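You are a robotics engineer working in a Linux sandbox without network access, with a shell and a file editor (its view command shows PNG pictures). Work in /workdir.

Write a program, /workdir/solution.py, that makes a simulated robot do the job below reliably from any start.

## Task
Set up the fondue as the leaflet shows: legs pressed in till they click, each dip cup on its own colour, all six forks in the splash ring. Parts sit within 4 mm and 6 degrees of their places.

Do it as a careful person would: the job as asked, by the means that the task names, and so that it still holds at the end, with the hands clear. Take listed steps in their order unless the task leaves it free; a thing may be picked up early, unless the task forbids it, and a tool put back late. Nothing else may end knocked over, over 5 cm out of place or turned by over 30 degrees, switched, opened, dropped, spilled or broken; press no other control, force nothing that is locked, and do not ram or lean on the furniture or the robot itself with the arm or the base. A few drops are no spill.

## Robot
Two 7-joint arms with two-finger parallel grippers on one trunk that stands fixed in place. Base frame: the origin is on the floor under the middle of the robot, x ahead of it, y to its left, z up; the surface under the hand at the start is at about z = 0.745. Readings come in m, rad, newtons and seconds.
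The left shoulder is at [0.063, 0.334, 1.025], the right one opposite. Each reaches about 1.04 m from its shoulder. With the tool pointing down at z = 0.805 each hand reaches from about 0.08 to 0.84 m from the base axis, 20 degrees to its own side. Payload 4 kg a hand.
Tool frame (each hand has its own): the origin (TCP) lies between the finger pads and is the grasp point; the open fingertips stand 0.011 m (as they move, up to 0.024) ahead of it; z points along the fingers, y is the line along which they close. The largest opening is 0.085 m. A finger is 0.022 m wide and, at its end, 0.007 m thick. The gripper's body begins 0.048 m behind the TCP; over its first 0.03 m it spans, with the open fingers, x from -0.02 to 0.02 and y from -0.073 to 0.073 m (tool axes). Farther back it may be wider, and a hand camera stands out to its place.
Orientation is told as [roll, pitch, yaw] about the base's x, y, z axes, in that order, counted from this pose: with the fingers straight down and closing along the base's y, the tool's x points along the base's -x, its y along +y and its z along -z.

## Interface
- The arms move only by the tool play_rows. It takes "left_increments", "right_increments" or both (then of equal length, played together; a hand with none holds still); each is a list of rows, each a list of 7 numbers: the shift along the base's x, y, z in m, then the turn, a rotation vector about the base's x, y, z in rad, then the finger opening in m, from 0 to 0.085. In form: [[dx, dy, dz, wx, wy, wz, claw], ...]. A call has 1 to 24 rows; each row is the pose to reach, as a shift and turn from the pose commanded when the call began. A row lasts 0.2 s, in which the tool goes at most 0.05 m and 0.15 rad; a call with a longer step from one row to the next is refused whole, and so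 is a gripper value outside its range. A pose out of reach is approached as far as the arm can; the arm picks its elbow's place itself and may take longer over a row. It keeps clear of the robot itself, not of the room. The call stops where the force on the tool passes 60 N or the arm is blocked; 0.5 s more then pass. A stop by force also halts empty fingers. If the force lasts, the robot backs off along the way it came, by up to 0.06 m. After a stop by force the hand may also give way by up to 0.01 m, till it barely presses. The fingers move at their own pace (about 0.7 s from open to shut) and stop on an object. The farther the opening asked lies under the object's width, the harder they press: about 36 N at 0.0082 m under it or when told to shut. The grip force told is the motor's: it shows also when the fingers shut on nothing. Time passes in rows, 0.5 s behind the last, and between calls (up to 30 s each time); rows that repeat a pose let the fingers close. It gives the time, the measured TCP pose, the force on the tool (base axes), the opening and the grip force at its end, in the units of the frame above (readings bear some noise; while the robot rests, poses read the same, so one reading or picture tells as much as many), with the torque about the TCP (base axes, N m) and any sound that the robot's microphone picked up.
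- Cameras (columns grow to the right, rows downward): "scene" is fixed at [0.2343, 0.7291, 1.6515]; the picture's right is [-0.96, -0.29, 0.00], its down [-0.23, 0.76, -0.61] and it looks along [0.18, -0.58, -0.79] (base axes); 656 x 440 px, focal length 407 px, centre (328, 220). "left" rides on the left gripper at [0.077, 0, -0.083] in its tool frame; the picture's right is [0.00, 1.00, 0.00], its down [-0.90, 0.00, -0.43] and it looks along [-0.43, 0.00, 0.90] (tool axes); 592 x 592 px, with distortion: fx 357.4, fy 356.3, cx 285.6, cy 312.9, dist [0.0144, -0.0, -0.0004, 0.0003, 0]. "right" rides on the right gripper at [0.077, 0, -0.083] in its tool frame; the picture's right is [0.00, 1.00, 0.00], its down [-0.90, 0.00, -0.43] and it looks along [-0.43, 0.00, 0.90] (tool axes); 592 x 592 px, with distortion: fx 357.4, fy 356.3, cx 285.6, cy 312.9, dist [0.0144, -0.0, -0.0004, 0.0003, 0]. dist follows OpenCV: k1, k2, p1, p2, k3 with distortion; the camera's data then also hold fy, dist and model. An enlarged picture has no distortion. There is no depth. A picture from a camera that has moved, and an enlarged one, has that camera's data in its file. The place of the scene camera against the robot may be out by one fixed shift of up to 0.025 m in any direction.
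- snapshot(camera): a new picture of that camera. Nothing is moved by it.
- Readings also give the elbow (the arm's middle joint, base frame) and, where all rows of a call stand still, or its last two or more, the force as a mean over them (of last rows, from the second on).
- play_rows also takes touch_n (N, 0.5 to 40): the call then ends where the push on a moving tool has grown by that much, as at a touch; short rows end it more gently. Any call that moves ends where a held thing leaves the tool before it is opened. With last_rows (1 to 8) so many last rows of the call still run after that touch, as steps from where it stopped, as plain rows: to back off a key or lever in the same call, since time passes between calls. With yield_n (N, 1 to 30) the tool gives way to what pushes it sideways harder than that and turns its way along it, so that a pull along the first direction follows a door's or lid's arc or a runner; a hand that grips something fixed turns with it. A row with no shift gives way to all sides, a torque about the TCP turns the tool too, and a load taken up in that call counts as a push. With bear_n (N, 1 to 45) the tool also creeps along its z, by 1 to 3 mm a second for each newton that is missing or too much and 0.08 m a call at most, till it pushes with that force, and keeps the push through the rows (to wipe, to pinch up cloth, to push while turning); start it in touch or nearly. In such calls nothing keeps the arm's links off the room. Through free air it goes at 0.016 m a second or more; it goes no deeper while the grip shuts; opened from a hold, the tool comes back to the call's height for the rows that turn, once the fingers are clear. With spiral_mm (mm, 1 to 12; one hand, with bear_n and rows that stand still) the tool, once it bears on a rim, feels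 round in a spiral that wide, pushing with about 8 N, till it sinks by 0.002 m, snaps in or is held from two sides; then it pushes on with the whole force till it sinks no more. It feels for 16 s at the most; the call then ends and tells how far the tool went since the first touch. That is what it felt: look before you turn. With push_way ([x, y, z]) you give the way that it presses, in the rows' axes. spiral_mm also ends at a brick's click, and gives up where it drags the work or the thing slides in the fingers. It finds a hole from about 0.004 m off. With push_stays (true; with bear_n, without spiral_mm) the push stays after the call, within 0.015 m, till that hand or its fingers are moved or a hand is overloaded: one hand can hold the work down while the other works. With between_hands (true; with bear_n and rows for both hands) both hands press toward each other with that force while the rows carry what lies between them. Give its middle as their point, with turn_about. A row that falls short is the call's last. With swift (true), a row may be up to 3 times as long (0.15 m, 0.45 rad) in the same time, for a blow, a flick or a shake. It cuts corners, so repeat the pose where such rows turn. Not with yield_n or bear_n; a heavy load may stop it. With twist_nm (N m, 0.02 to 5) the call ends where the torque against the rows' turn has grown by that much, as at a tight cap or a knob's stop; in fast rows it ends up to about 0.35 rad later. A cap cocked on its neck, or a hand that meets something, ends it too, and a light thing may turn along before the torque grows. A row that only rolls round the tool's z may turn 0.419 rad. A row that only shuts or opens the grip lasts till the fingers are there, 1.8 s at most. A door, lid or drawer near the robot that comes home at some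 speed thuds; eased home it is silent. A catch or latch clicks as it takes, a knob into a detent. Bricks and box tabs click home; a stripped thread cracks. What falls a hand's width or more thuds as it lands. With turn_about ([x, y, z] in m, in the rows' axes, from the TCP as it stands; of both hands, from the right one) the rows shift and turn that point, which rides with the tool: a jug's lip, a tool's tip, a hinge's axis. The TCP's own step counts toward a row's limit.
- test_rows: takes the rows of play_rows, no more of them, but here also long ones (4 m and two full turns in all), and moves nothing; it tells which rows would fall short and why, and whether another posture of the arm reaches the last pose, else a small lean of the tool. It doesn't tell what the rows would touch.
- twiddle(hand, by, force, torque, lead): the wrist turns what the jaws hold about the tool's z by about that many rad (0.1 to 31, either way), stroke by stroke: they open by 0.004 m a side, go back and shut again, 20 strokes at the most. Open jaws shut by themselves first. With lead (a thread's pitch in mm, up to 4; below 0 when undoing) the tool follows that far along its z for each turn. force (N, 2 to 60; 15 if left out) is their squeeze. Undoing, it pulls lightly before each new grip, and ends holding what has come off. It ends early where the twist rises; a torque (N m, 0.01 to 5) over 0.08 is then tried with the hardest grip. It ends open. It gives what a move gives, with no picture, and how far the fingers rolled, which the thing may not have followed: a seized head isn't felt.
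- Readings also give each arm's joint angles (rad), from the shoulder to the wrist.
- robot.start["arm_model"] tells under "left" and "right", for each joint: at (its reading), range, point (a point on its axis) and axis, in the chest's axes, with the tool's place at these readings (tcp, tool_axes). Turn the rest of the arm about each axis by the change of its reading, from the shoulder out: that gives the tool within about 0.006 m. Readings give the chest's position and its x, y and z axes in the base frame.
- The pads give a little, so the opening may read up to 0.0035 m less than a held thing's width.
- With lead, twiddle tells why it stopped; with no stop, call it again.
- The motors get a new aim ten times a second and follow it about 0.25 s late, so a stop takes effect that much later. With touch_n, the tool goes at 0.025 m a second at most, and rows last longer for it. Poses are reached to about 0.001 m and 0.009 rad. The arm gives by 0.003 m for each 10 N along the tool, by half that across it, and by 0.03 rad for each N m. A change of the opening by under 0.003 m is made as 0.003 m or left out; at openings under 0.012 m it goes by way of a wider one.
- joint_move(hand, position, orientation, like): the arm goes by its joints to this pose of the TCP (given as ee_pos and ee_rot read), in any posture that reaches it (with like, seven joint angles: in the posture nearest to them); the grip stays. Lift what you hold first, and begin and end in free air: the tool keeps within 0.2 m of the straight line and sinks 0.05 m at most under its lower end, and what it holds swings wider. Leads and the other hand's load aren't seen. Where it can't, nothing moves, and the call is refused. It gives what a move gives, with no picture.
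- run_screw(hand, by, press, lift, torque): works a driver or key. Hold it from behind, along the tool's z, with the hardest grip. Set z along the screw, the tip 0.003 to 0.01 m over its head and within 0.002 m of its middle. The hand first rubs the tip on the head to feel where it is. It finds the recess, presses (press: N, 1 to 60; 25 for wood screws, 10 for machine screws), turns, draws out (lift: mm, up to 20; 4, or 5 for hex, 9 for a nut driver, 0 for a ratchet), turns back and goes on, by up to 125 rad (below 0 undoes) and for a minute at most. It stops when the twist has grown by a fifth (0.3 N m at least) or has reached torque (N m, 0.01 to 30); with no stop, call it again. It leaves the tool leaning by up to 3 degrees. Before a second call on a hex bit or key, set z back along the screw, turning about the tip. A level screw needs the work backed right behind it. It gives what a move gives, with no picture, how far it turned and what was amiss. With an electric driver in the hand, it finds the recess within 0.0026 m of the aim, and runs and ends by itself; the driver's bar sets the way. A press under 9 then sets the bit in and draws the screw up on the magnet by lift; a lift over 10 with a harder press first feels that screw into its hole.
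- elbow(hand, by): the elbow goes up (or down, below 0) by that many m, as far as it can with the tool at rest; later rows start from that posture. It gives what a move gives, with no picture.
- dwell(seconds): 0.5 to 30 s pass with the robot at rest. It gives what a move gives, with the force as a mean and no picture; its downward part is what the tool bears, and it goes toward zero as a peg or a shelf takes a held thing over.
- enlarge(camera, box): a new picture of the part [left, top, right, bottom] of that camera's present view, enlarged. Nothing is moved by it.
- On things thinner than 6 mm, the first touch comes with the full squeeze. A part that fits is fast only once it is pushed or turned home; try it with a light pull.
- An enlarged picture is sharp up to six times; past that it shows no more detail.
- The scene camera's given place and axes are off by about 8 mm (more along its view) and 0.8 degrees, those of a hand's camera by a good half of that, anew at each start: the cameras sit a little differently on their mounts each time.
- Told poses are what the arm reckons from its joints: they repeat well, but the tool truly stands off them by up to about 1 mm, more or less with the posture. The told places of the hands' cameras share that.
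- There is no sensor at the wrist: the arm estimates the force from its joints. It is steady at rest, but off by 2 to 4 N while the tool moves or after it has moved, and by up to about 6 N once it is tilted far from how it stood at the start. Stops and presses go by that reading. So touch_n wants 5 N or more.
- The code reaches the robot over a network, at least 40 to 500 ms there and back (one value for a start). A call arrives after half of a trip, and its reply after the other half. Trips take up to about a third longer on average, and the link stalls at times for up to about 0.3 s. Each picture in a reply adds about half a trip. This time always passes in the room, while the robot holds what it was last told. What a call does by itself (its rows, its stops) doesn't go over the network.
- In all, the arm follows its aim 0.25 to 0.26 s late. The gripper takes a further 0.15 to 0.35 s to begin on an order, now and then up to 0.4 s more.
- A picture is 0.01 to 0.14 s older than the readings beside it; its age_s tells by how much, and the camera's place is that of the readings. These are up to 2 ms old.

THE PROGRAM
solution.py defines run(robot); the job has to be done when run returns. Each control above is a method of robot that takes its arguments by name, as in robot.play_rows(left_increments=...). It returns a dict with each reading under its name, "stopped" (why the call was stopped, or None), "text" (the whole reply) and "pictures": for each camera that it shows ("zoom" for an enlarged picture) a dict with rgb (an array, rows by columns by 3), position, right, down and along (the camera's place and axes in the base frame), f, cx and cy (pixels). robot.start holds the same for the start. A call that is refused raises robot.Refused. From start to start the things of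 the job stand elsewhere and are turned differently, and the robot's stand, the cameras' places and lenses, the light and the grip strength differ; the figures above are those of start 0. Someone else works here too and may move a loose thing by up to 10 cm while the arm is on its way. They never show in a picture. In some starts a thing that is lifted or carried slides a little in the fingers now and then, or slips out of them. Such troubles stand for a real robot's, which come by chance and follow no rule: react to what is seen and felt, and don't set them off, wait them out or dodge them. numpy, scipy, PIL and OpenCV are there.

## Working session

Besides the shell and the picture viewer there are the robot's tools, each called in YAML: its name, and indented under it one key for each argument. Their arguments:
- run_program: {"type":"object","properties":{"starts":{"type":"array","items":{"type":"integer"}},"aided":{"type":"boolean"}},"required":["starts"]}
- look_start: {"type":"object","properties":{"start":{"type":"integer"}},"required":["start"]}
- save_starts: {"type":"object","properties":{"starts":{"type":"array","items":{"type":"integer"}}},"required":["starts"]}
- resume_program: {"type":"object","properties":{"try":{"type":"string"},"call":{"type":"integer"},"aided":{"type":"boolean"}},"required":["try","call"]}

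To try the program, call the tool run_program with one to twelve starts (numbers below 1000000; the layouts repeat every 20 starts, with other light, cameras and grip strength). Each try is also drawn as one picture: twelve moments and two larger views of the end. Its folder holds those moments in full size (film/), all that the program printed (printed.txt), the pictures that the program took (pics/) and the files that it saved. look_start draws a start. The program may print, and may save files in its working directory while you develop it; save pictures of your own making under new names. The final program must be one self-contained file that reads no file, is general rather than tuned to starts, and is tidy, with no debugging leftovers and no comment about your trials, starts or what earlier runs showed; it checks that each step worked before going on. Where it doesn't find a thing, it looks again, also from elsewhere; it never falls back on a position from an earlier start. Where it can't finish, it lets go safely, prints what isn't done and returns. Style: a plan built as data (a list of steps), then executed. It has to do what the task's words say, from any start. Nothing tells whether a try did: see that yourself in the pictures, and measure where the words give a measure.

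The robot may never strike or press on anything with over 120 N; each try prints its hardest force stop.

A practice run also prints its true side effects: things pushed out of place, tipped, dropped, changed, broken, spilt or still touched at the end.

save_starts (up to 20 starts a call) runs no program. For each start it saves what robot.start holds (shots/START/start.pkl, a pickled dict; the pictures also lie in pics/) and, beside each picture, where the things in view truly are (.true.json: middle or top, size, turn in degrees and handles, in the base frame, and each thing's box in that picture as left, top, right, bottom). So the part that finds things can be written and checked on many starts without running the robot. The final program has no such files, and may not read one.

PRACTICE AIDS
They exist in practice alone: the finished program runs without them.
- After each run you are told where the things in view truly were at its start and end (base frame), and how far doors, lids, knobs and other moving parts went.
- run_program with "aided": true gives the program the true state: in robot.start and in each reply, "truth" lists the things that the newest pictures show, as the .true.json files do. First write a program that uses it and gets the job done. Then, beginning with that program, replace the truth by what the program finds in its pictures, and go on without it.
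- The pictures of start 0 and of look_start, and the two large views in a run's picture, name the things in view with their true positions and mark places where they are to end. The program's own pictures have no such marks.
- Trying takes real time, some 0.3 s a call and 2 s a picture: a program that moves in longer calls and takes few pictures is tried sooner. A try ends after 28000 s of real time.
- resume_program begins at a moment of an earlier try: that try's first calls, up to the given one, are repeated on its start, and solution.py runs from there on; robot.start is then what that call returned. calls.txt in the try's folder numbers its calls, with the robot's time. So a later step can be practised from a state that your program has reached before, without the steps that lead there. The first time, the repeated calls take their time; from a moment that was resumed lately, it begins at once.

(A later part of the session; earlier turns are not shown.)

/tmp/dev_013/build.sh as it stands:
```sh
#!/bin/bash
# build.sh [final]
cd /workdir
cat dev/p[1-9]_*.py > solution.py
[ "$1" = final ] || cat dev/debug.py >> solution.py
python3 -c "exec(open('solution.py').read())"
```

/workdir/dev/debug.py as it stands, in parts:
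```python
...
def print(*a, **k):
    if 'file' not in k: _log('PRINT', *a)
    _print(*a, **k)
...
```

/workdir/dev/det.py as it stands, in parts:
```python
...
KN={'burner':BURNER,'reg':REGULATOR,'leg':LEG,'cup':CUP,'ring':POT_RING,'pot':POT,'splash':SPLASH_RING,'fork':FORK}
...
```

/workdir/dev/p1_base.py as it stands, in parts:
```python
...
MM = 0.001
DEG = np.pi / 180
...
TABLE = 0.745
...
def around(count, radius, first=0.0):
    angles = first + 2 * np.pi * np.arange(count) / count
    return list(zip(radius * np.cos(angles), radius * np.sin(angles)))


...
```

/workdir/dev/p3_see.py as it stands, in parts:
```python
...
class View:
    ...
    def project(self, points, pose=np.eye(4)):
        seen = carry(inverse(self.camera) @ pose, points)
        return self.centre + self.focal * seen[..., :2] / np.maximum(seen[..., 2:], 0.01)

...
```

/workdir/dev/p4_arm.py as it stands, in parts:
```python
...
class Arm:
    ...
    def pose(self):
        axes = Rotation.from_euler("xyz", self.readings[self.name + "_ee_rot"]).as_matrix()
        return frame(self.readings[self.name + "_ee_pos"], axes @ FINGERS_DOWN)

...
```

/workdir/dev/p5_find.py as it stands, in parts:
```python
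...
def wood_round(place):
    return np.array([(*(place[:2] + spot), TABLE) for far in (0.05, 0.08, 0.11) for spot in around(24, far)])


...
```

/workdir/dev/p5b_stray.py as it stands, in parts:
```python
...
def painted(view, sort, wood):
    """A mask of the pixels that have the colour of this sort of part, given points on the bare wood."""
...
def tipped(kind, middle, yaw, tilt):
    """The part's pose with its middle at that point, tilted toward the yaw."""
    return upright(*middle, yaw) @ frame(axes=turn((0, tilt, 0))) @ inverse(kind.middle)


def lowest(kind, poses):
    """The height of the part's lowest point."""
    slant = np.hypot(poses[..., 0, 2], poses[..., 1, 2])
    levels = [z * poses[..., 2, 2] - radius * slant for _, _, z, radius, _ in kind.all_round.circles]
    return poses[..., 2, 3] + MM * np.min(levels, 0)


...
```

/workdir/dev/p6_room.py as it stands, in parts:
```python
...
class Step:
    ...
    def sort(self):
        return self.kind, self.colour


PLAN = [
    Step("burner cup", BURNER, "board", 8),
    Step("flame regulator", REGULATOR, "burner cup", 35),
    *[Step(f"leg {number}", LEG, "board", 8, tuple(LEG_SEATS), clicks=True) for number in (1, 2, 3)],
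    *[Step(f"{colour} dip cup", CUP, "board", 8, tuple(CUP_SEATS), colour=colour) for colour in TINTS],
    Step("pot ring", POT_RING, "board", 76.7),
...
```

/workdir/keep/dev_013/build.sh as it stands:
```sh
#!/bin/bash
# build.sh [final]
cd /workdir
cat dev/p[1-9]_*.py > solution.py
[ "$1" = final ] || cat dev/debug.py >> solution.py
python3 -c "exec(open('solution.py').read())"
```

View /tmp/a.png

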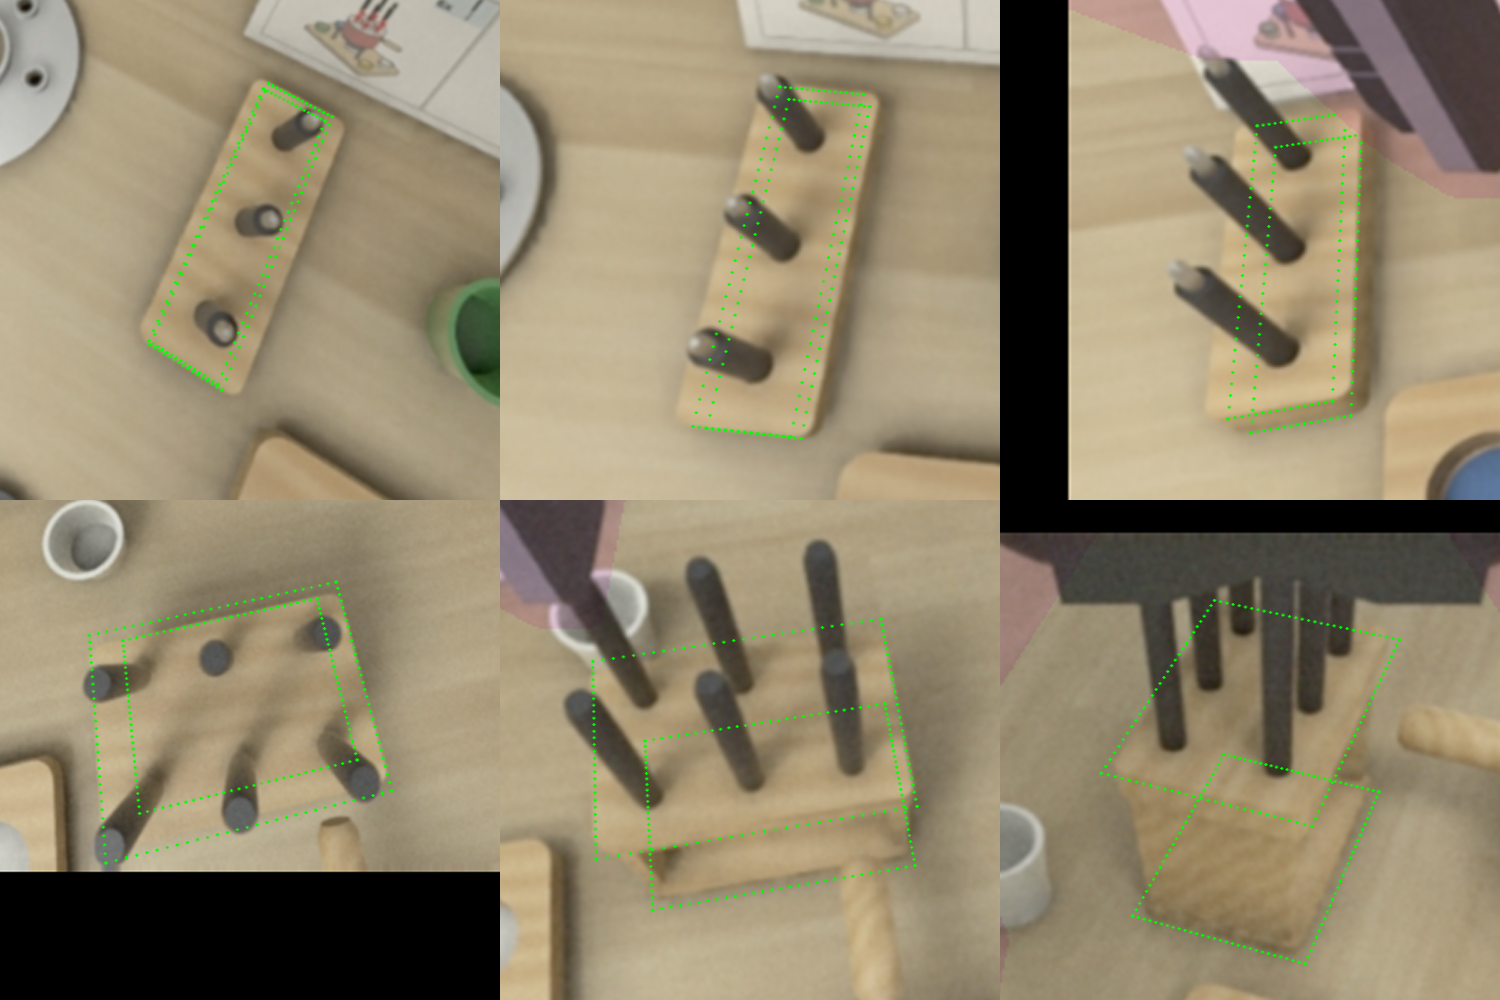

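```bash
cd /workdir; cat > /tmp/t.py <<'EOF'
import sys; sys.path.insert(0,'dev')
exec(open('dev/det.py').read())
import re,functools
lv=functools.lru_cache(12)(lv)
def contrast(views,sort,pose):
    kind=sort[0]; _,_,radius,bottom,top=kind.bulk[0]; total=seen=0; F=[]
    for view in views:
        mask=painted(view,sort,wood_round(pose[:3,3]))
        inner,outer=[cv2.convexHull(np.clip(view.project(MM*np.array([(x,y,z) for x,y in around(16,radius+m) for z in(bottom-m,top+m)]),pose),-9999,9999).astype(np.int32)) for m in(-.15*radius,5+.15*radius)]
        zones=np.zeros_like(view.clear); cv2.fillConvexPoly(zones,outer,1); cv2.fillConvexPoly(zones,inner,2); zones*=view.clear
        share=min(1,(zones==2).sum()/max(cv2.contourArea(inner),1))
        if share>.1 and (zones==1).any():
            total+=share*(mask[zones==2].mean()-mask[zones==1].mean()); seen+=share
    return total/max(seen,1.5),seen
for s in map(int,sys.argv[1:]):
    run=f'015_start{s}'; sort=None; n=0
    for l in open(f'runs/{run}/log.txt'):
        m=re.search(r'PRINT (.*?):',l)
        if m and not m[1].startswith(('Stop','Not')): sort=next(t for t in PLAN if t.name==m[1]).sort
        m=re.search(r'lies (\d) views (\d+) .*-> \[(.*?)\] yaw (\S+) tilt (\S+) sure (\S+) ?(.*)',l)
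        if m:
            n+=1
            if s in(14,17) and n>22: break
            ns=eval(m[7]) if m[7].strip() else range(int(m[2]),int(m[2])+8)
            p=tipped(sort[0],np.array(m[3].split(),float)*MM,float(m[4])*DEG,float(m[5])*DEG)
            c,seen=contrast([lv(run,i) for i in ns],sort,p)
            print(s,l[:7],'far ' if m[1]=='8' else 'NEAR',[k for k,v in KN.items() if v is sort[0]][0],sort[1],m[3],'sup',m[6],'con %.2f seen %.1f'%(c,seen),'low %.0f'%(1e3*(lowest(sort[0],p)-TABLE)))
EOF
python3 /tmp/t.py 14 15 16 > /tmp/ps1 & python3 /tmp/t.py 17 18 19 > /tmp/ps2; wait; cat /tmp/ps1 /tmp/ps2 | sed 's/  */ /g' > /tmp/all; grep NEAR /tmp/all | awk '{print $(NF-4), $0}' | sort -n | cut -d' ' -f2-; echo; grep far /tmp/all | awk '$(NF-4)>0.2{print $(NF-4), $0}' | sort -n | cut -d' ' -f2-; grep -c far /tmp/all
```

```text
18 881.1 NEAR cup white 496.4 588.3 777.4 sup 0.28 con -0.07 seen 4.0 low -0
15 745.8 NEAR cup yellow 223.9 668.1 771.6 sup 0.46 con -0.01 seen 1.0 low -0
15 801.7 NEAR cup yellow 665.5 -213.6 798.8 sup 0.31 con -0.01 seen 4.0 low 30
15 985.1 NEAR cup yellow 218.6 648.5 776.1 sup 0.25 con -0.01 seen 3.0 low 4
15 889.6 NEAR cup yellow 227.7 591.2 768.6 sup 0.31 con -0.00 seen 3.0 low -1
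14 425.8 NEAR cup blue 881. 721.8 811.4 sup 0.14 con 0.00 seen 1.2 low 33
14 562.7 NEAR cup blue 920.7 708. 909.3 sup 0.00 con 0.00 seen 0.0 low 131
14 594.1 NEAR cup blue 922.7 707.5 901.8 sup 0.00 con 0.00 seen 0.0 low 128
14 625.5 NEAR cup blue 918. 703.5 892.9 sup 0.00 con 0.00 seen 0.0 low 119
15 1471.5 NEAR fork 899.1 -115.2 792.6 sup 0.00 con 0.00 seen 2.6 low 1
15 767.3 NEAR cup yellow 668.7 605.9 896.9 sup 0.24 con 0.00 seen 4.0 low 123
15 868.6 NEAR cup yellow 265.6 523.7 844.8 sup 0.24 con 0.00 seen 3.0 low 72
15 916.0 NEAR cup yellow 684.7 561.5 870.6 sup 0.19 con 0.00 seen 4.0 low 104
19 1088.1 NEAR cup green 883.2 756.6 893.9 sup 0.00 con 0.00 seen 0.0 low 116
14 457.2 NEAR cup blue 483.6 159.2 893. sup 0.26 con 0.03 seen 4.0 low 123
14 488.7 NEAR cup blue 400.9 206.7 871.1 sup 0.24 con 0.07 seen 4.0 low 102
19 550.8 NEAR cup white 439.6 112.7 775.3 sup 0.56 con 0.07 seen 4.0 low -0
18 334.4 NEAR leg 194.7 442.3 814.6 sup 0.30 con 0.09 seen 1.0 low 51
18 1132.4 NEAR cup white 397.1 -45.8 781.8 sup 0.38 con 0.10 seen 3.0 low 7
19 626.7 NEAR cup white 435.6 112.4 777.7 sup 0.45 con 0.13 seen 4.0 low 2
18 916.2 NEAR cup white 867.6 290.3 882.4 sup 0.23 con 0.15 seen 3.1 low 104
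15 144.4 NEAR burner 403.1 195.9 782.8 sup 0.67 con 0.45 seen 4.0 low 21
16 143.6 NEAR burner 358.9 163.9 783.6 sup 0.62 con 0.46 seen 4.0 low 22
15 1504.9 NEAR fork 532.3 -146.8 757.4 sup 0.77 con 0.53 seen 4.0 low 1
19 926.0 NEAR cup blue 374.2 399.5 765. sup 0.84 con 0.62 seen 4.0 low -0
19 1191.9 NEAR cup green 374.6 398. 765.1 sup 0.84 con 0.63 seen 4.0 low 0
18 366.2 NEAR leg 562.4 124.7 752.2 sup 0.79 con 0.64 seen 4.0 low 0
15 339.1 NEAR leg 586.7 220.6 751.9 sup 0.73 con 0.66 seen 4.0 low 0
19 412.7 NEAR leg 519.7 188.2 772.9 sup 0.71 con 0.66 seen 4.0 low 21
17 693.6 NEAR leg 699.4 114.7 751.8 sup 0.82 con 0.68 seen 4.0 low -0
17 982.1 NEAR leg 699.5 114.6 751.6 sup 0.79 con 0.68 seen 4.0 low -0
18 1229.9 NEAR cup white 475.2 -507.3 765.2 sup 0.81 con 0.68 seen 2.0 low 0
19 736.0 NEAR cup white 695.4 -342.2 765.6 sup 0.72 con 0.68 seen 3.0 low 0
17 401.4 NEAR leg 699.4 114.8 751.7 sup 0.77 con 0.69 seen 4.0 low -0
17 551.2 NEAR leg 699.4 114.8 751.3 sup 0.81 con 0.70 seen 4.0 low -1
17 837.2 NEAR leg 699.5 114.9 751.8 sup 0.80 con 0.70 seen 4.0 low -0
15 1156.3 NEAR cup yellow 581.1 -375.2 764.5 sup 0.84 con 0.73 seen 2.0 low -1
17 1051.3 NEAR leg 699.9 114.1 752.7 sup 0.82 con 0.73 seen 4.0 low 1
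17 623.5 NEAR leg 700. 113.9 752.4 sup 0.80 con 0.73 seen 4.0 low 0
17 908.6 NEAR leg 700. 114.1 752.6 sup 0.79 con 0.73 seen 4.0 low 1
15 1011.1 NEAR cup yellow 579.4 38.1 773. sup 0.65 con 0.75 seen 4.0 low -1
15 1085.0 NEAR cup yellow 579.6 37.6 773.1 sup 0.66 con 0.75 seen 4.0 low -1
15 513.1 NEAR leg 508.4 213.2 786.9 sup 0.79 con 0.75 seen 4.0 low 9
17 764.8 NEAR leg 699.9 114.1 752.7 sup 0.81 con 0.75 seen 4.0 low 1
19 1119.2 NEAR cup green 550.3 72.6 773.4 sup 0.65 con 0.77 seen 4.0 low -1
19 676.8 NEAR cup white 691.6 -142.9 769.3 sup 0.58 con 0.78 seen 4.0 low 0
19 266.0 NEAR leg 512.6 211.5 800.5 sup 0.81 con 0.79 seen 4.0 low 22
19 857.1 NEAR cup blue 423.7 420.3 769.1 sup 0.65 con 0.80 seen 4.0 low -0
18 843.0 NEAR cup white 586.9 -261.6 768.2 sup 0.55 con 0.81 seen 4.0 low -1
18 998.3 NEAR cup white 587.1 -261.4 768.9 sup 0.60 con 0.81 seen 4.0 low -0
18 438.4 NEAR leg 352.5 271.5 751.9 sup 0.82 con 0.82 seen 4.0 low 0
18 553.5 NEAR leg 352.2 269.8 752.2 sup 0.82 con 0.82 seen 4.0 low 0
18 698.6 NEAR leg 387.8 68. 800.4 sup 0.88 con 0.82 seen 4.0 low 22
15 587.7 NEAR leg 465.3 174.8 799.7 sup 0.88 con 0.83 seen 4.0 low 22
15 391.5 NEAR leg 359.1 362.1 751.5 sup 0.80 con 0.84 seen 4.0 low -1
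18 1070.3 NEAR cup white 473.7 -509.2 768.8 sup 0.54 con 0.85 seen 2.0 low -1
18 1166.4 NEAR cup white 472.8 -509.9 769.4 sup 0.55 con 0.86 seen 2.0 low 0
19 1575.3 NEAR fork 551.5 -222.6 890.8 sup 0.68 con 0.86 seen 4.0 low 105

18 958.5 far cup white 814.1 -222.1 873.6 sup 0.15 con 0.25 seen 1.8 low 104
19 626.7 far cup white 802.9 -468.3 777.1 sup 0.38 con 0.25 seen 3.4 low -2
19 626.7 far cup white 899.7 447. 857.5 sup 0.34 con 0.26 seen 2.0 low 84
15 1432.1 far fork 804.6 663.2 773.8 sup 0.28 con 0.27 seen 2.0 low -2
19 1545.2 far fork 624.9 732.4 756.3 sup 0.28 con 0.27 seen 2.0 low 1
15 952.6 far cup yellow 233.8 656.7 776. sup 0.67 con 0.28 seen 1.0 low 4
18 1132.4 far cup white 850.1 -348.9 848.3 sup 0.42 con 0.28 seen 1.6 low 70
19 1049.3 far cup green 359.4 214. 842.6 sup 0.24 con 0.31 seen 2.0 low 70
19 382.3 far leg 778.1 735.4 767.3 sup 0.35 con 0.31 seen 2.3 low 2
19 626.7 far cup white 497.1 -466.6 780.3 sup 0.48 con 0.31 seen 2.0 low 2
17 368.0 far leg 857. 631.1 754.1 sup 0.44 con 0.34 seen 2.3 low -2
19 382.3 far leg 658.1 687.4 819.5 sup 0.37 con 0.37 seen 1.9 low 46
15 721.5 far cup yellow 212.1 647.2 773.5 sup 0.61 con 0.40 seen 1.0 low 2
17 368.0 far leg 796.6 598.5 810.8 sup 0.18 con 0.40 seen 2.0 low 48
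18 334.4 far leg 734.3 540.3 796.6 sup 0.32 con 0.40 seen 2.0 low 30
19 1545.2 far fork 636.9 698.2 794.3 sup 0.26 con 0.41 seen 1.8 low 11
19 1545.2 far fork 514.7 687.7 804.8 sup 0.35 con 0.42 seen 2.0 low 29
19 814.9 far cup blue 477.9 242.7 782.6 sup 0.39 con 0.42 seen 4.6 low 12
14 390.7 far cup blue 457.9 206.3 779.3 sup 0.33 con 0.44 seen 4.6 low 8
15 1432.1 far fork 611.4 665.7 773. sup 0.31 con 0.44 seen 2.1 low 1
19 382.3 far leg 815.8 689.3 820.3 sup 0.27 con 0.44 seen 2.0 low 57
18 334.4 far leg 667.7 552.6 784.5 sup 0.31 con 0.45 seen 2.0 low 18
14 524.7 far cup blue 455.9 200.1 779.9 sup 0.30 con 0.46 seen 5.6 low 10
18 958.5 far cup white 424.5 -170.2 780.5 sup 0.36 con 0.47 seen 4.6 low 9
19 382.3 far leg 545.5 679.4 834. sup 0.25 con 0.47 seen 2.0 low 68
17 368.0 far leg 503.2 629.2 774.9 sup 0.25 con 0.48 seen 2.0 low -1
18 1132.4 far cup white 425.6 -173.4 773.1 sup 0.34 con 0.48 seen 4.6 low -0
15 1432.1 far fork 862.8 659.6 780.2 sup 0.28 con 0.49 seen 2.0 low 5
18 334.4 far leg 177.2 -299. 755.5 sup 0.33 con 0.50 seen 1.9 low 0
19 1049.3 far cup green 379.6 237.8 782.6 sup 0.37 con 0.50 seen 3.9 low 15
15 1432.1 far fork 864.8 660.3 779.1 sup 0.27 con 0.51 seen 2.0 low 4
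17 368.0 far leg 500.1 632.8 769.8 sup 0.26 con 0.52 seen 2.0 low -0
15 305.9 far leg 872.1 682.7 750.9 sup 0.48 con 0.53 seen 2.3 low -1
19 1545.2 far fork 740.1 591.9 906. sup 0.32 con 0.53 seen 2.0 low 132
15 1432.1 far fork 532.4 -146.6 756.8 sup 0.82 con 0.54 seen 4.5 low 0
15 1432.1 far fork 532.4 -146.6 756.9 sup 0.81 con 0.54 seen 4.4 low 0
18 797.7 far cup white 426.8 -161.8 776.2 sup 0.38 con 0.54 seen 3.2 low 4
19 626.7 far cup white 480.2 -4.6 773.7 sup 0.24 con 0.54 seen 4.0 low 6
15 721.5 far cup yellow 410.1 -41.3 765. sup 0.27 con 0.61 seen 3.5 low -1
15 839.3 far cup yellow 410.9 -41. 779.1 sup 0.38 con 0.65 seen 3.7 low 11
18 958.5 far cup white 587.7 -261.5 767.9 sup 0.61 con 0.68 seen 5.1 low -1
15 952.6 far cup yellow 411.1 -40.4 772.1 sup 0.30 con 0.72 seen 1.7 low 3
19 382.3 far leg 519.8 187.9 774. sup 0.71 con 0.73 seen 4.7 low 21
15 305.9 far leg 586.6 220.7 752.1 sup 0.73 con 0.75 seen 4.7 low -0
17 368.0 far leg 699.5 114.4 753. sup 0.75 con 0.77 seen 4.9 low 1
19 814.9 far cup blue 423.3 421.1 767.3 sup 0.68 con 0.78 seen 5.0 low -2
18 334.4 far leg 562.2 124.6 752.8 sup 0.87 con 0.80 seen 6.0 low -0
19 626.7 far cup white 691.1 -143.4 769.1 sup 0.90 con 0.80 seen 4.0 low -1
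18 797.7 far cup white 587.2 -261.6 767.6 sup 0.64 con 0.81 seen 4.0 low -2
15 952.6 far cup yellow 579.3 38.2 774.2 sup 0.57 con 0.82 seen 3.6 low -0
15 721.5 far cup yellow 580.1 38.2 773.5 sup 0.49 con 0.83 seen 5.6 low -1
17 368.0 far leg 699.3 114.5 753.3 sup 0.81 con 0.83 seen 4.9 low 1
19 1049.3 far cup green 549.4 72.5 774.1 sup 0.60 con 0.83 seen 5.5 low -0
15 839.3 far cup yellow 579.2 38.1 773.9 sup 0.56 con 0.84 seen 5.4 low -1
19 1545.2 far fork 551.8 -222.8 890.3 sup 0.63 con 0.84 seen 2.0 low 104
18 1132.4 far cup white 472.9 -510.4 767.5 sup 0.64 con 0.85 seen 2.0 low -2
136
```

```bash
cd /workdir; ls; ls dev keep; wc -l dev/p*.py; cat dev/build.sh; mkdir -p keep/dev_015; cp -r dev/*.py dev/*.sh keep/dev_015/
```

```text
dev
keep
pics
runs
shots
solution.py
start0
dev:
build.sh
crop.py
debug.py
det.py
drops.py
fallsim.py
geo0.py
lg.sh
meas.py
mot0.py
mot1.py
mount0.pkl
p1_base.py
p2_parts.py
p3_see.py
p4_arm.py
p5_find.py
p5b_stray.py
p6_room.py
p7_job.py
plansim.py
shapefit.py
sheet.py
slips.py
stats.py
strays.py
tv.py
vis0.py
x_survey.py

keep:
dev_013
  131 dev/p1_base.py
  159 dev/p2_parts.py
  208 dev/p3_see.py
  137 dev/p4_arm.py
  167 dev/p5_find.py
   89 dev/p5b_stray.py
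  312 dev/p6_room.py
  448 dev/p7_job.py
   59 dev/plansim.py
 1710 total
#!/bin/bash
# build.sh [final]
cd /workdir
cat $(LC_ALL=C ls dev/p[1-9]*.py) > solution.py
[ "$1" = final ] || cat dev/debug.py >> solution.py
python3 -c "exec(open('solution.py').read())"
```

```bash
cd /workdir; cat dev/p1_base.py dev/p2_parts.py
```

```text
"""Set up the fondue set as its leaflet shows.

The hand cameras are first calibrated on the board and the table is surveyed. Each part
is then found by fitting its known edges to the pictures, measured again in the hand,
lowered into its seat by feel and checked by eye.
"""
from collections import Counter
from copy import copy
from dataclasses import dataclass, field, replace
from functools import lru_cache
from itertools import permutations, product

import cv2
import numpy as np
from numpy.linalg import inv as inverse
from scipy.ndimage import gaussian_filter, maximum_filter
from scipy.optimize import least_squares
from scipy.spatial.transform import Rotation

MM = 0.001
DEG = np.pi / 180
UP = np.array([0.0, 0.0, 1.0])
TABLE = 0.745


class Failed(Exception):
    """A step did not work out."""


# ---------------------------------------------------------------- poses (4 x 4 matrices)

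def frame(position=(0, 0, 0), axes=np.eye(3)):
    pose = np.eye(4)
    pose[:3, :3], pose[:3, 3] = axes, position
    return pose


def turn(vector):
    return Rotation.from_rotvec(vector).as_matrix()


def upright(x, y, z, yaw=0.0):
    c, s = np.cos(yaw), np.sin(yaw)
    return frame((x, y, z), [[c, -s, 0], [s, c, 0], [0, 0, 1]])


def raised(pose, height):
    return frame((0, 0, height)) @ pose


def carry(pose, points):
    return np.asarray(points) @ pose[:3, :3].T + pose[:3, 3]


def nudge(pose, change, pivot):
    """Shift a pose by change[:3] and turn it by change[3:] about the pivot frame's origin and axes."""
    return pivot @ frame(change[:3], turn(change[3:])) @ inverse(pivot) @ pose


def difference(pose, start):
    """The shift and the rotation vector that lead from start to pose."""
    return pose[:3, 3] - start[:3, 3], Rotation.from_matrix(pose[:3, :3] @ start[:3, :3].T).as_rotvec()


def gap(a, b):
    return np.linalg.norm(a[:2, 3] - b[:2, 3])


def yaw_of(pose):
    return np.arctan2(pose[1, 0], pose[0, 0])


def tilt_of(pose):
    return np.arccos(np.clip(pose[2, 2], -1, 1))


def wrap(angle, period=2 * np.pi):
    return (angle + period / 2) % period - period / 2


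def unit(vectors):
    return vectors / np.maximum(np.linalg.norm(vectors, axis=-1, keepdims=True), 1e-12)


def around(count, radius, first=0.0):
    angles = first + 2 * np.pi * np.arange(count) / count
    return list(zip(radius * np.cos(angles), radius * np.sin(angles)))


def turns(count):
    return [upright(0, 0, 0, 2 * np.pi * index / count) for index in range(count)]


# ---------------------------------------------------------------- the hand

FINGERS_DOWN = np.diag([-1.0, 1.0, -1.0])
CAMERA = frame((0.077, 0, -0.083), unit(np.array([[0, 1, 0], [-0.903, 0, -0.43], [-0.43, 0, 0.903]])).T)
WIDEST = 0.085


def hand_axes(yaw, lean=0.0):
    """Fingers down, turned by yaw, then leant about their closing line toward the camera's side."""
    return turn(yaw * UP) @ turn((0, -lean, 0)) @ FINGERS_DOWN


def fingertip(opening):
    """How far the fingertips stand ahead of the TCP: they swing on links."""
    link = 0.0575
    return link * np.sqrt(1 - (opening / 2 / link - 0.1) ** 2) - 0.0332


def finger_blocks(opening):
    """Convex blocks round the two fingers and their links, as points in the tool frame."""
    pad, tip = opening / 2, fingertip(opening)
    finger = [(0.011, pad, pad + 0.007, tip), (0.011, pad, pad + 0.012, tip - 0.008),
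              (0.011, pad, pad + 0.016, tip - 0.022), (0.011, pad, pad + 0.019, tip - 0.038)]
    links = [(0.014, pad + 0.006, pad + 0.022, tip - 0.028), (0.020, pad, pad + 0.036, tip - 0.048),
             (0.020, 0.004, 0.070, -0.066)]
    return [np.array([(sx * x, side * y, z) for x, inner, outer, z in slices
                      for y in (inner, outer) for sx in (-1, 0, 1)])
            for slices in (finger, links) for side in (-1, 1)]


@lru_cache(maxsize=None)
def hand_points(opening):
    """Points on the outside of the fingers, the gripper's body, the wrist and the camera."""
    body = [(x, y, z) for z in np.arange(-0.08, -0.35, -0.03) for x, y in around(8, 0.045)]
    camera = [(x, y, z) for x, z in ((0.058, -0.072), (0.092, -0.062), (0.105, -0.09)) for y in (-0.02, 0, 0.02)]
    return np.vstack(finger_blocks(opening) + [body, camera])


# ---------------------------------------------------------------- the parts

# Which arc of a circle shows: its middle against the eye's side, and half its length from above and from below.
WHOLE, NEAR, FAR = (0, np.pi, np.pi), (0, 1.35, 1.35), (np.pi, 1.35, 1.35)
TOP, BOTTOM, MOUTH, BASE = (0, np.pi, 1.5), (0, 1.5, np.pi), (0, np.pi, 0), (0, 0, np.pi)


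@dataclass
class Shape:
    """The edges by which a thing is seen, in mm, in its own frame (origin under its axis)."""
    circles: list = field(default_factory=list)  # x, y, z, radius, the arc that shows
    rods: list = field(default_factory=list)     # one end, other end, radius (two if it tapers)
    lines: list = field(default_factory=list)    # one end, other end

    @property
    def round(self):
        """The edges that look the same however the thing is turned."""
        return Shape([circle for circle in self.circles if circle[:2] == (0, 0)],
                     [rod for rod in self.rods if rod[0][:2] == (0, 0)])

    @property
    def marks(self):
        """The edges that tell how the thing is turned."""
        return Shape([circle for circle in self.circles if circle[:2] != (0, 0)],
                     [rod for rod in self.rods if rod[0][:2] != (0, 0)], self.lines)

    def outline(self, eyes, density=1.0):
        """Edge points and their directions (eyes x points x 3) as seen from each eye; no direction if hidden."""
        eyes = np.atleast_2d(eyes) / MM
        points, ways = [], []
        for x, y, z, radius, (middle, above, below) in self.circles:
            count = max(6, int(density * min(16 + 1.6 * radius, 90) * (1 if max(above, below) > 2 else 0.5)))
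            bearing = np.arctan2(eyes[:, 1:2] - y, eyes[:, :1] - x) + middle
            spread = np.where(eyes[:, 2:] > z, above, below)
            angles = bearing + spread * np.linspace(-1, 1, count) * (1 - 1 / count)
            cos, sin = np.cos(angles), np.sin(angles)
            points.append(np.stack([x + radius * cos, y + radius * sin, z + 0 * cos], -1))
            ways.append(np.stack([-sin, cos, 0 * cos], -1) * (spread[..., None] > 0))
        for start, end, *radii in self.rods + [(*line, 0) for line in self.lines]:
            axis = np.subtract(end, start)
            count = max(3, int(density * min(np.linalg.norm(axis) / 2.5, 30)))
            middle, radius = np.linspace(start, end, count), np.linspace(radii[0], radii[-1], count)[:, None]
            side = unit(np.cross(axis, eyes - start))[:, None]
            for sign in (-1, 1) if radii[0] else (1,):
                points.append(middle + sign * radius * side)
                ways.append(np.broadcast_to(unit(axis + sign * (radii[-1] - radii[0]) * side), points[-1].shape))
        return np.concatenate(points, 1) * MM, np.concatenate(ways, 1)


@dataclass(frozen=True, eq=False)
class Kind:
    """A kind of part. Lengths are in mm, in the part's own frame."""
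    shape: Shape
    bulk: list               # upright cylinders that enclose it: x, y, radius, bottom, top
    folds: int = 0           # in how many turns about its axis it looks the same; 0 if round
    dark: bool = False
    skin: tuple = (0, 0)     # radius and height of a circle that shows its colour
    width: float = 0         # across the grip
    grip: tuple = (0, 0)     # the lowest and highest level that the pads cover
    wall: float = 0          # radius of the wall that is pinched; 0 if it is taken across its middle
    bearings: tuple = tuple(range(0, 360, 15))  # where a finger may stand, in degrees
    level: float = 0         # how high above the table it stands before the job
    holder: tuple = ()       # radius and height of what it then stands in
    entry: float = 13        # how far it sinks into its seat
    in_hand: Shape = None    # its edges as the hand that holds it sees them, if they differ
    all_round: Shape = None  # its edges from any side, should it fall
    holds: tuple = ()        # levels at which it can then be taken, each with its width there
    lies_at: float = 90      # its tilt when it lies on its side, in degrees

    @property
    def top(self):
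        return max(cylinder[4] for cylinder in self.bulk) * MM

    @property
    def core(self):
        return self.bulk[0][2] * MM

    @property
    def middle(self):
        return frame((0, 0, np.mean(self.bulk[0][3:]) * MM))

    @property
    def radius(self):
        return max(np.hypot(x, y) + radius for x, y, radius, _, _ in self.bulk) * MM

    def blocks(self):
        return [MM * np.array([(x + dx, y + dy, z) for dx, dy in around(16, radius) for z in (bottom, top)])
                for x, y, radius, bottom, top in self.bulk]


def rims(*circles):
    return [(0, 0, *circle) for circle in circles]


def sides(*rods):
    return [((0, 0, bottom), (0, 0, top), *radii) for bottom, top, *radii in rods]


BOARD_TOP = 21
LEG_SHOULDER = 68
CUP_SEATS = [(122, 50), (-122, 50), (122, -50), (-122, -50)]
LEG_SEATS = around(3, 76, 90 * DEG)
SLEEVES = around(6, 46)
HOLLOWS = [(0, 0, 29.7)] + [(x, y, 22.7) for x, y in CUP_SEATS] + [(x, y, 7.3) for x, y in LEG_SEATS]

HOLLOW = Shape(rims((BOARD_TOP, 22.7, WHOLE)))
BOARD = Kind(
    Shape([(x, y, BOARD_TOP, radius, WHOLE) for x, y, radius in HOLLOWS],
          lines=[((-148, y, BOARD_TOP), (148, y, BOARD_TOP)) for y in (-98, 98)]
          + [((x, -86, BOARD_TOP), (x, 86, BOARD_TOP)) for x in (-160, 160)]),
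    bulk=[(x, y, 30, 0, BOARD_TOP) for x in np.linspace(-134, 134, 9) for y in np.linspace(-72, 72, 5)], folds=1)
BURNER = Kind(
    Shape(rims((33.6, 28.9, WHOLE), (32.7, 25.7, FAR), (34, 26.2, NEAR))),
    bulk=[(0, 0, 29, 0, 34)], skin=(27.6, 33.7), width=58, grip=(18, 34), holds=((22, 58), (12, 58)),
    all_round=Shape(rims((33.6, 28.9, TOP), (33.4, 26, MOUTH), (0.3, 28.7, BOTTOM)), sides((3, 31, 28.9))))
REGULATOR = Kind(
    Shape(rims((10, 29, FAR), (8, 29, NEAR), (20.6, 11.4, WHOLE), (20.6, 13.6, FAR))
          + [(x, y, 10.1, 2.95, WHOLE) for x, y in around(12, 21.6)]),
    bulk=[(0, 0, 29, 0, 10), (0, 0, 14, 10, 21)], folds=12, dark=True, skin=(27, 10),
    width=27.5, grip=(11.8, 21), entry=7, holds=((6, 58),),
    all_round=Shape(rims((10, 29, TOP), (0, 29, BOTTOM), (20.6, 13.6, MOUTH), (20.6, 11.4, MOUTH), (0, 11.4, BASE))))
LEG = Kind(
    Shape(rims((68, 6.9, WHOLE), (68, 3.5, NEAR), (80, 1.5, WHOLE)), sides((15, 66, 6.9), (69.5, 76, 3.5))),
    bulk=[(0, 0, 7, 0, 68), (0, 0, 3.5, 68, 80)], dark=True, skin=(0, 45),
    width=14, grip=(38, 68), level=4, holder=(30, 15.5), holds=((52, 14), (34, 14), (14, 14)),
    in_hand=Shape(rims((68, 6.9, NEAR), (68, 3.5, NEAR), (80, 1.5, WHOLE), (2, 6.9, NEAR)),
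                  sides((4, 34, 6.8), (69.5, 76, 3.5))),
    all_round=Shape(rims((68, 6.9, TOP), (1, 6.6, BOTTOM), (80, 1.5, TOP)), sides((4, 66, 6.9), (69.5, 76, 3.5))))
CUP = Kind(
    Shape(rims((40.2, 26.95, WHOLE), (40.2, 23.45, WHOLE))),
    bulk=[(0, 0, 27, 0, 40)], skin=(21, 37), width=53, grip=(25, 40), holds=((30, 52), (12, 45)), lies_at=83,
    all_round=Shape(rims((40.2, 26.95, TOP), (40.2, 23.45, MOUTH), (0, 21.7, BOTTOM)),
                    sides((2, 14, 21.9), (18, 38, 22.4, 26.5))))
POT_RING = Kind(
    Shape(rims((11.2, 60.1, FAR), (0.5, 60.1, NEAR), (0, 52, FAR), (9.8, 52, NEAR))
          + [(x, y, z, radius, half) for x, y in LEG_SEATS
             for z, radius, half in ((11.3, 9.5, FAR), (0, 9.5, NEAR), (11.3, 5.6, WHOLE))]),
    bulk=[(0, 0, 60, 0, 12)] + [(x, y, 9.5, 0, 12) for x, y in LEG_SEATS], folds=3, dark=True, skin=(57, 11.3),
    width=8.5, grip=(2, 12), wall=56, bearings=tuple(lug + off for lug in (90, 210, 330) for off in (35, 60, 85)))
POT = Kind(
    Shape(rims((84.5, 63.7, WHOLE), (84.5, 66.5, WHOLE)),
          rods=[((92, 0, 63.4), (138, 0, 63.4), 10.9)] + 3 * [((70, 0, 63.4), (81, 0, 63.4), 6.9)],
          lines=2 * [((82, -4, 70), (82, 4, 70))]),
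    bulk=[(0, 0, 67, 0, 85)] + [(x, 0, 13, 51, 74) for x in range(80, 140, 14)], folds=1, skin=(65.2, 84.5),
    width=4.5, grip=(53, 85), wall=65.5, bearings=tuple(range(30, 331, 15)), entry=8)
SPLASH_RING = Kind(
    Shape(rims((10, 68, WHOLE), (22.8, 25.75, WHOLE), (22.8, 28.3, FAR))
          + [(x, y, z, radius, WHOLE) for x, y in SLEEVES for z, radius in ((17.2, 4.5), (18.7, 5.9))]),
    bulk=[(0, 0, 68, 0, 10), (0, 0, 29, 10, 23)], folds=6, skin=(60, 10), width=57, grip=(12, 23),
    bearings=tuple(range(30, 360, 60)), entry=8)
FORK = Kind(
    Shape(rims((170, 5, WHOLE), (80, 6.3, NEAR)), sides((84, 162, 6.7))),
    bulk=[(0, 0, 7, 78, 170), (0, 0, 3.5, 0, 78)], dark=True, skin=(0, 130),
    width=14, grip=(143, 170), level=12, holder=(34, 92), entry=78, holds=((145, 14), (120, 14), (95, 14), (50, 3.5)),
    in_hand=Shape(rims((170, 5, WHOLE), (80, 6.3, NEAR), (66.6, 3.4, NEAR)), sides((84, 135, 6.7), (24, 60, 1.72))),
    all_round=Shape(rims((170, 5, TOP), (80, 6.3, BOTTOM)), sides((84, 162, 6.7), (68, 78, 3.4), (24, 64, 1.72))))
LEAFLET = Shape(lines=[((0, -205, 5), (0, 205, 5)), ((48, -195, 88), (48, 195, 88))]
                + [((0, y, 5), (140, y, 247)) for y in (-210.5, 210.5)])
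```

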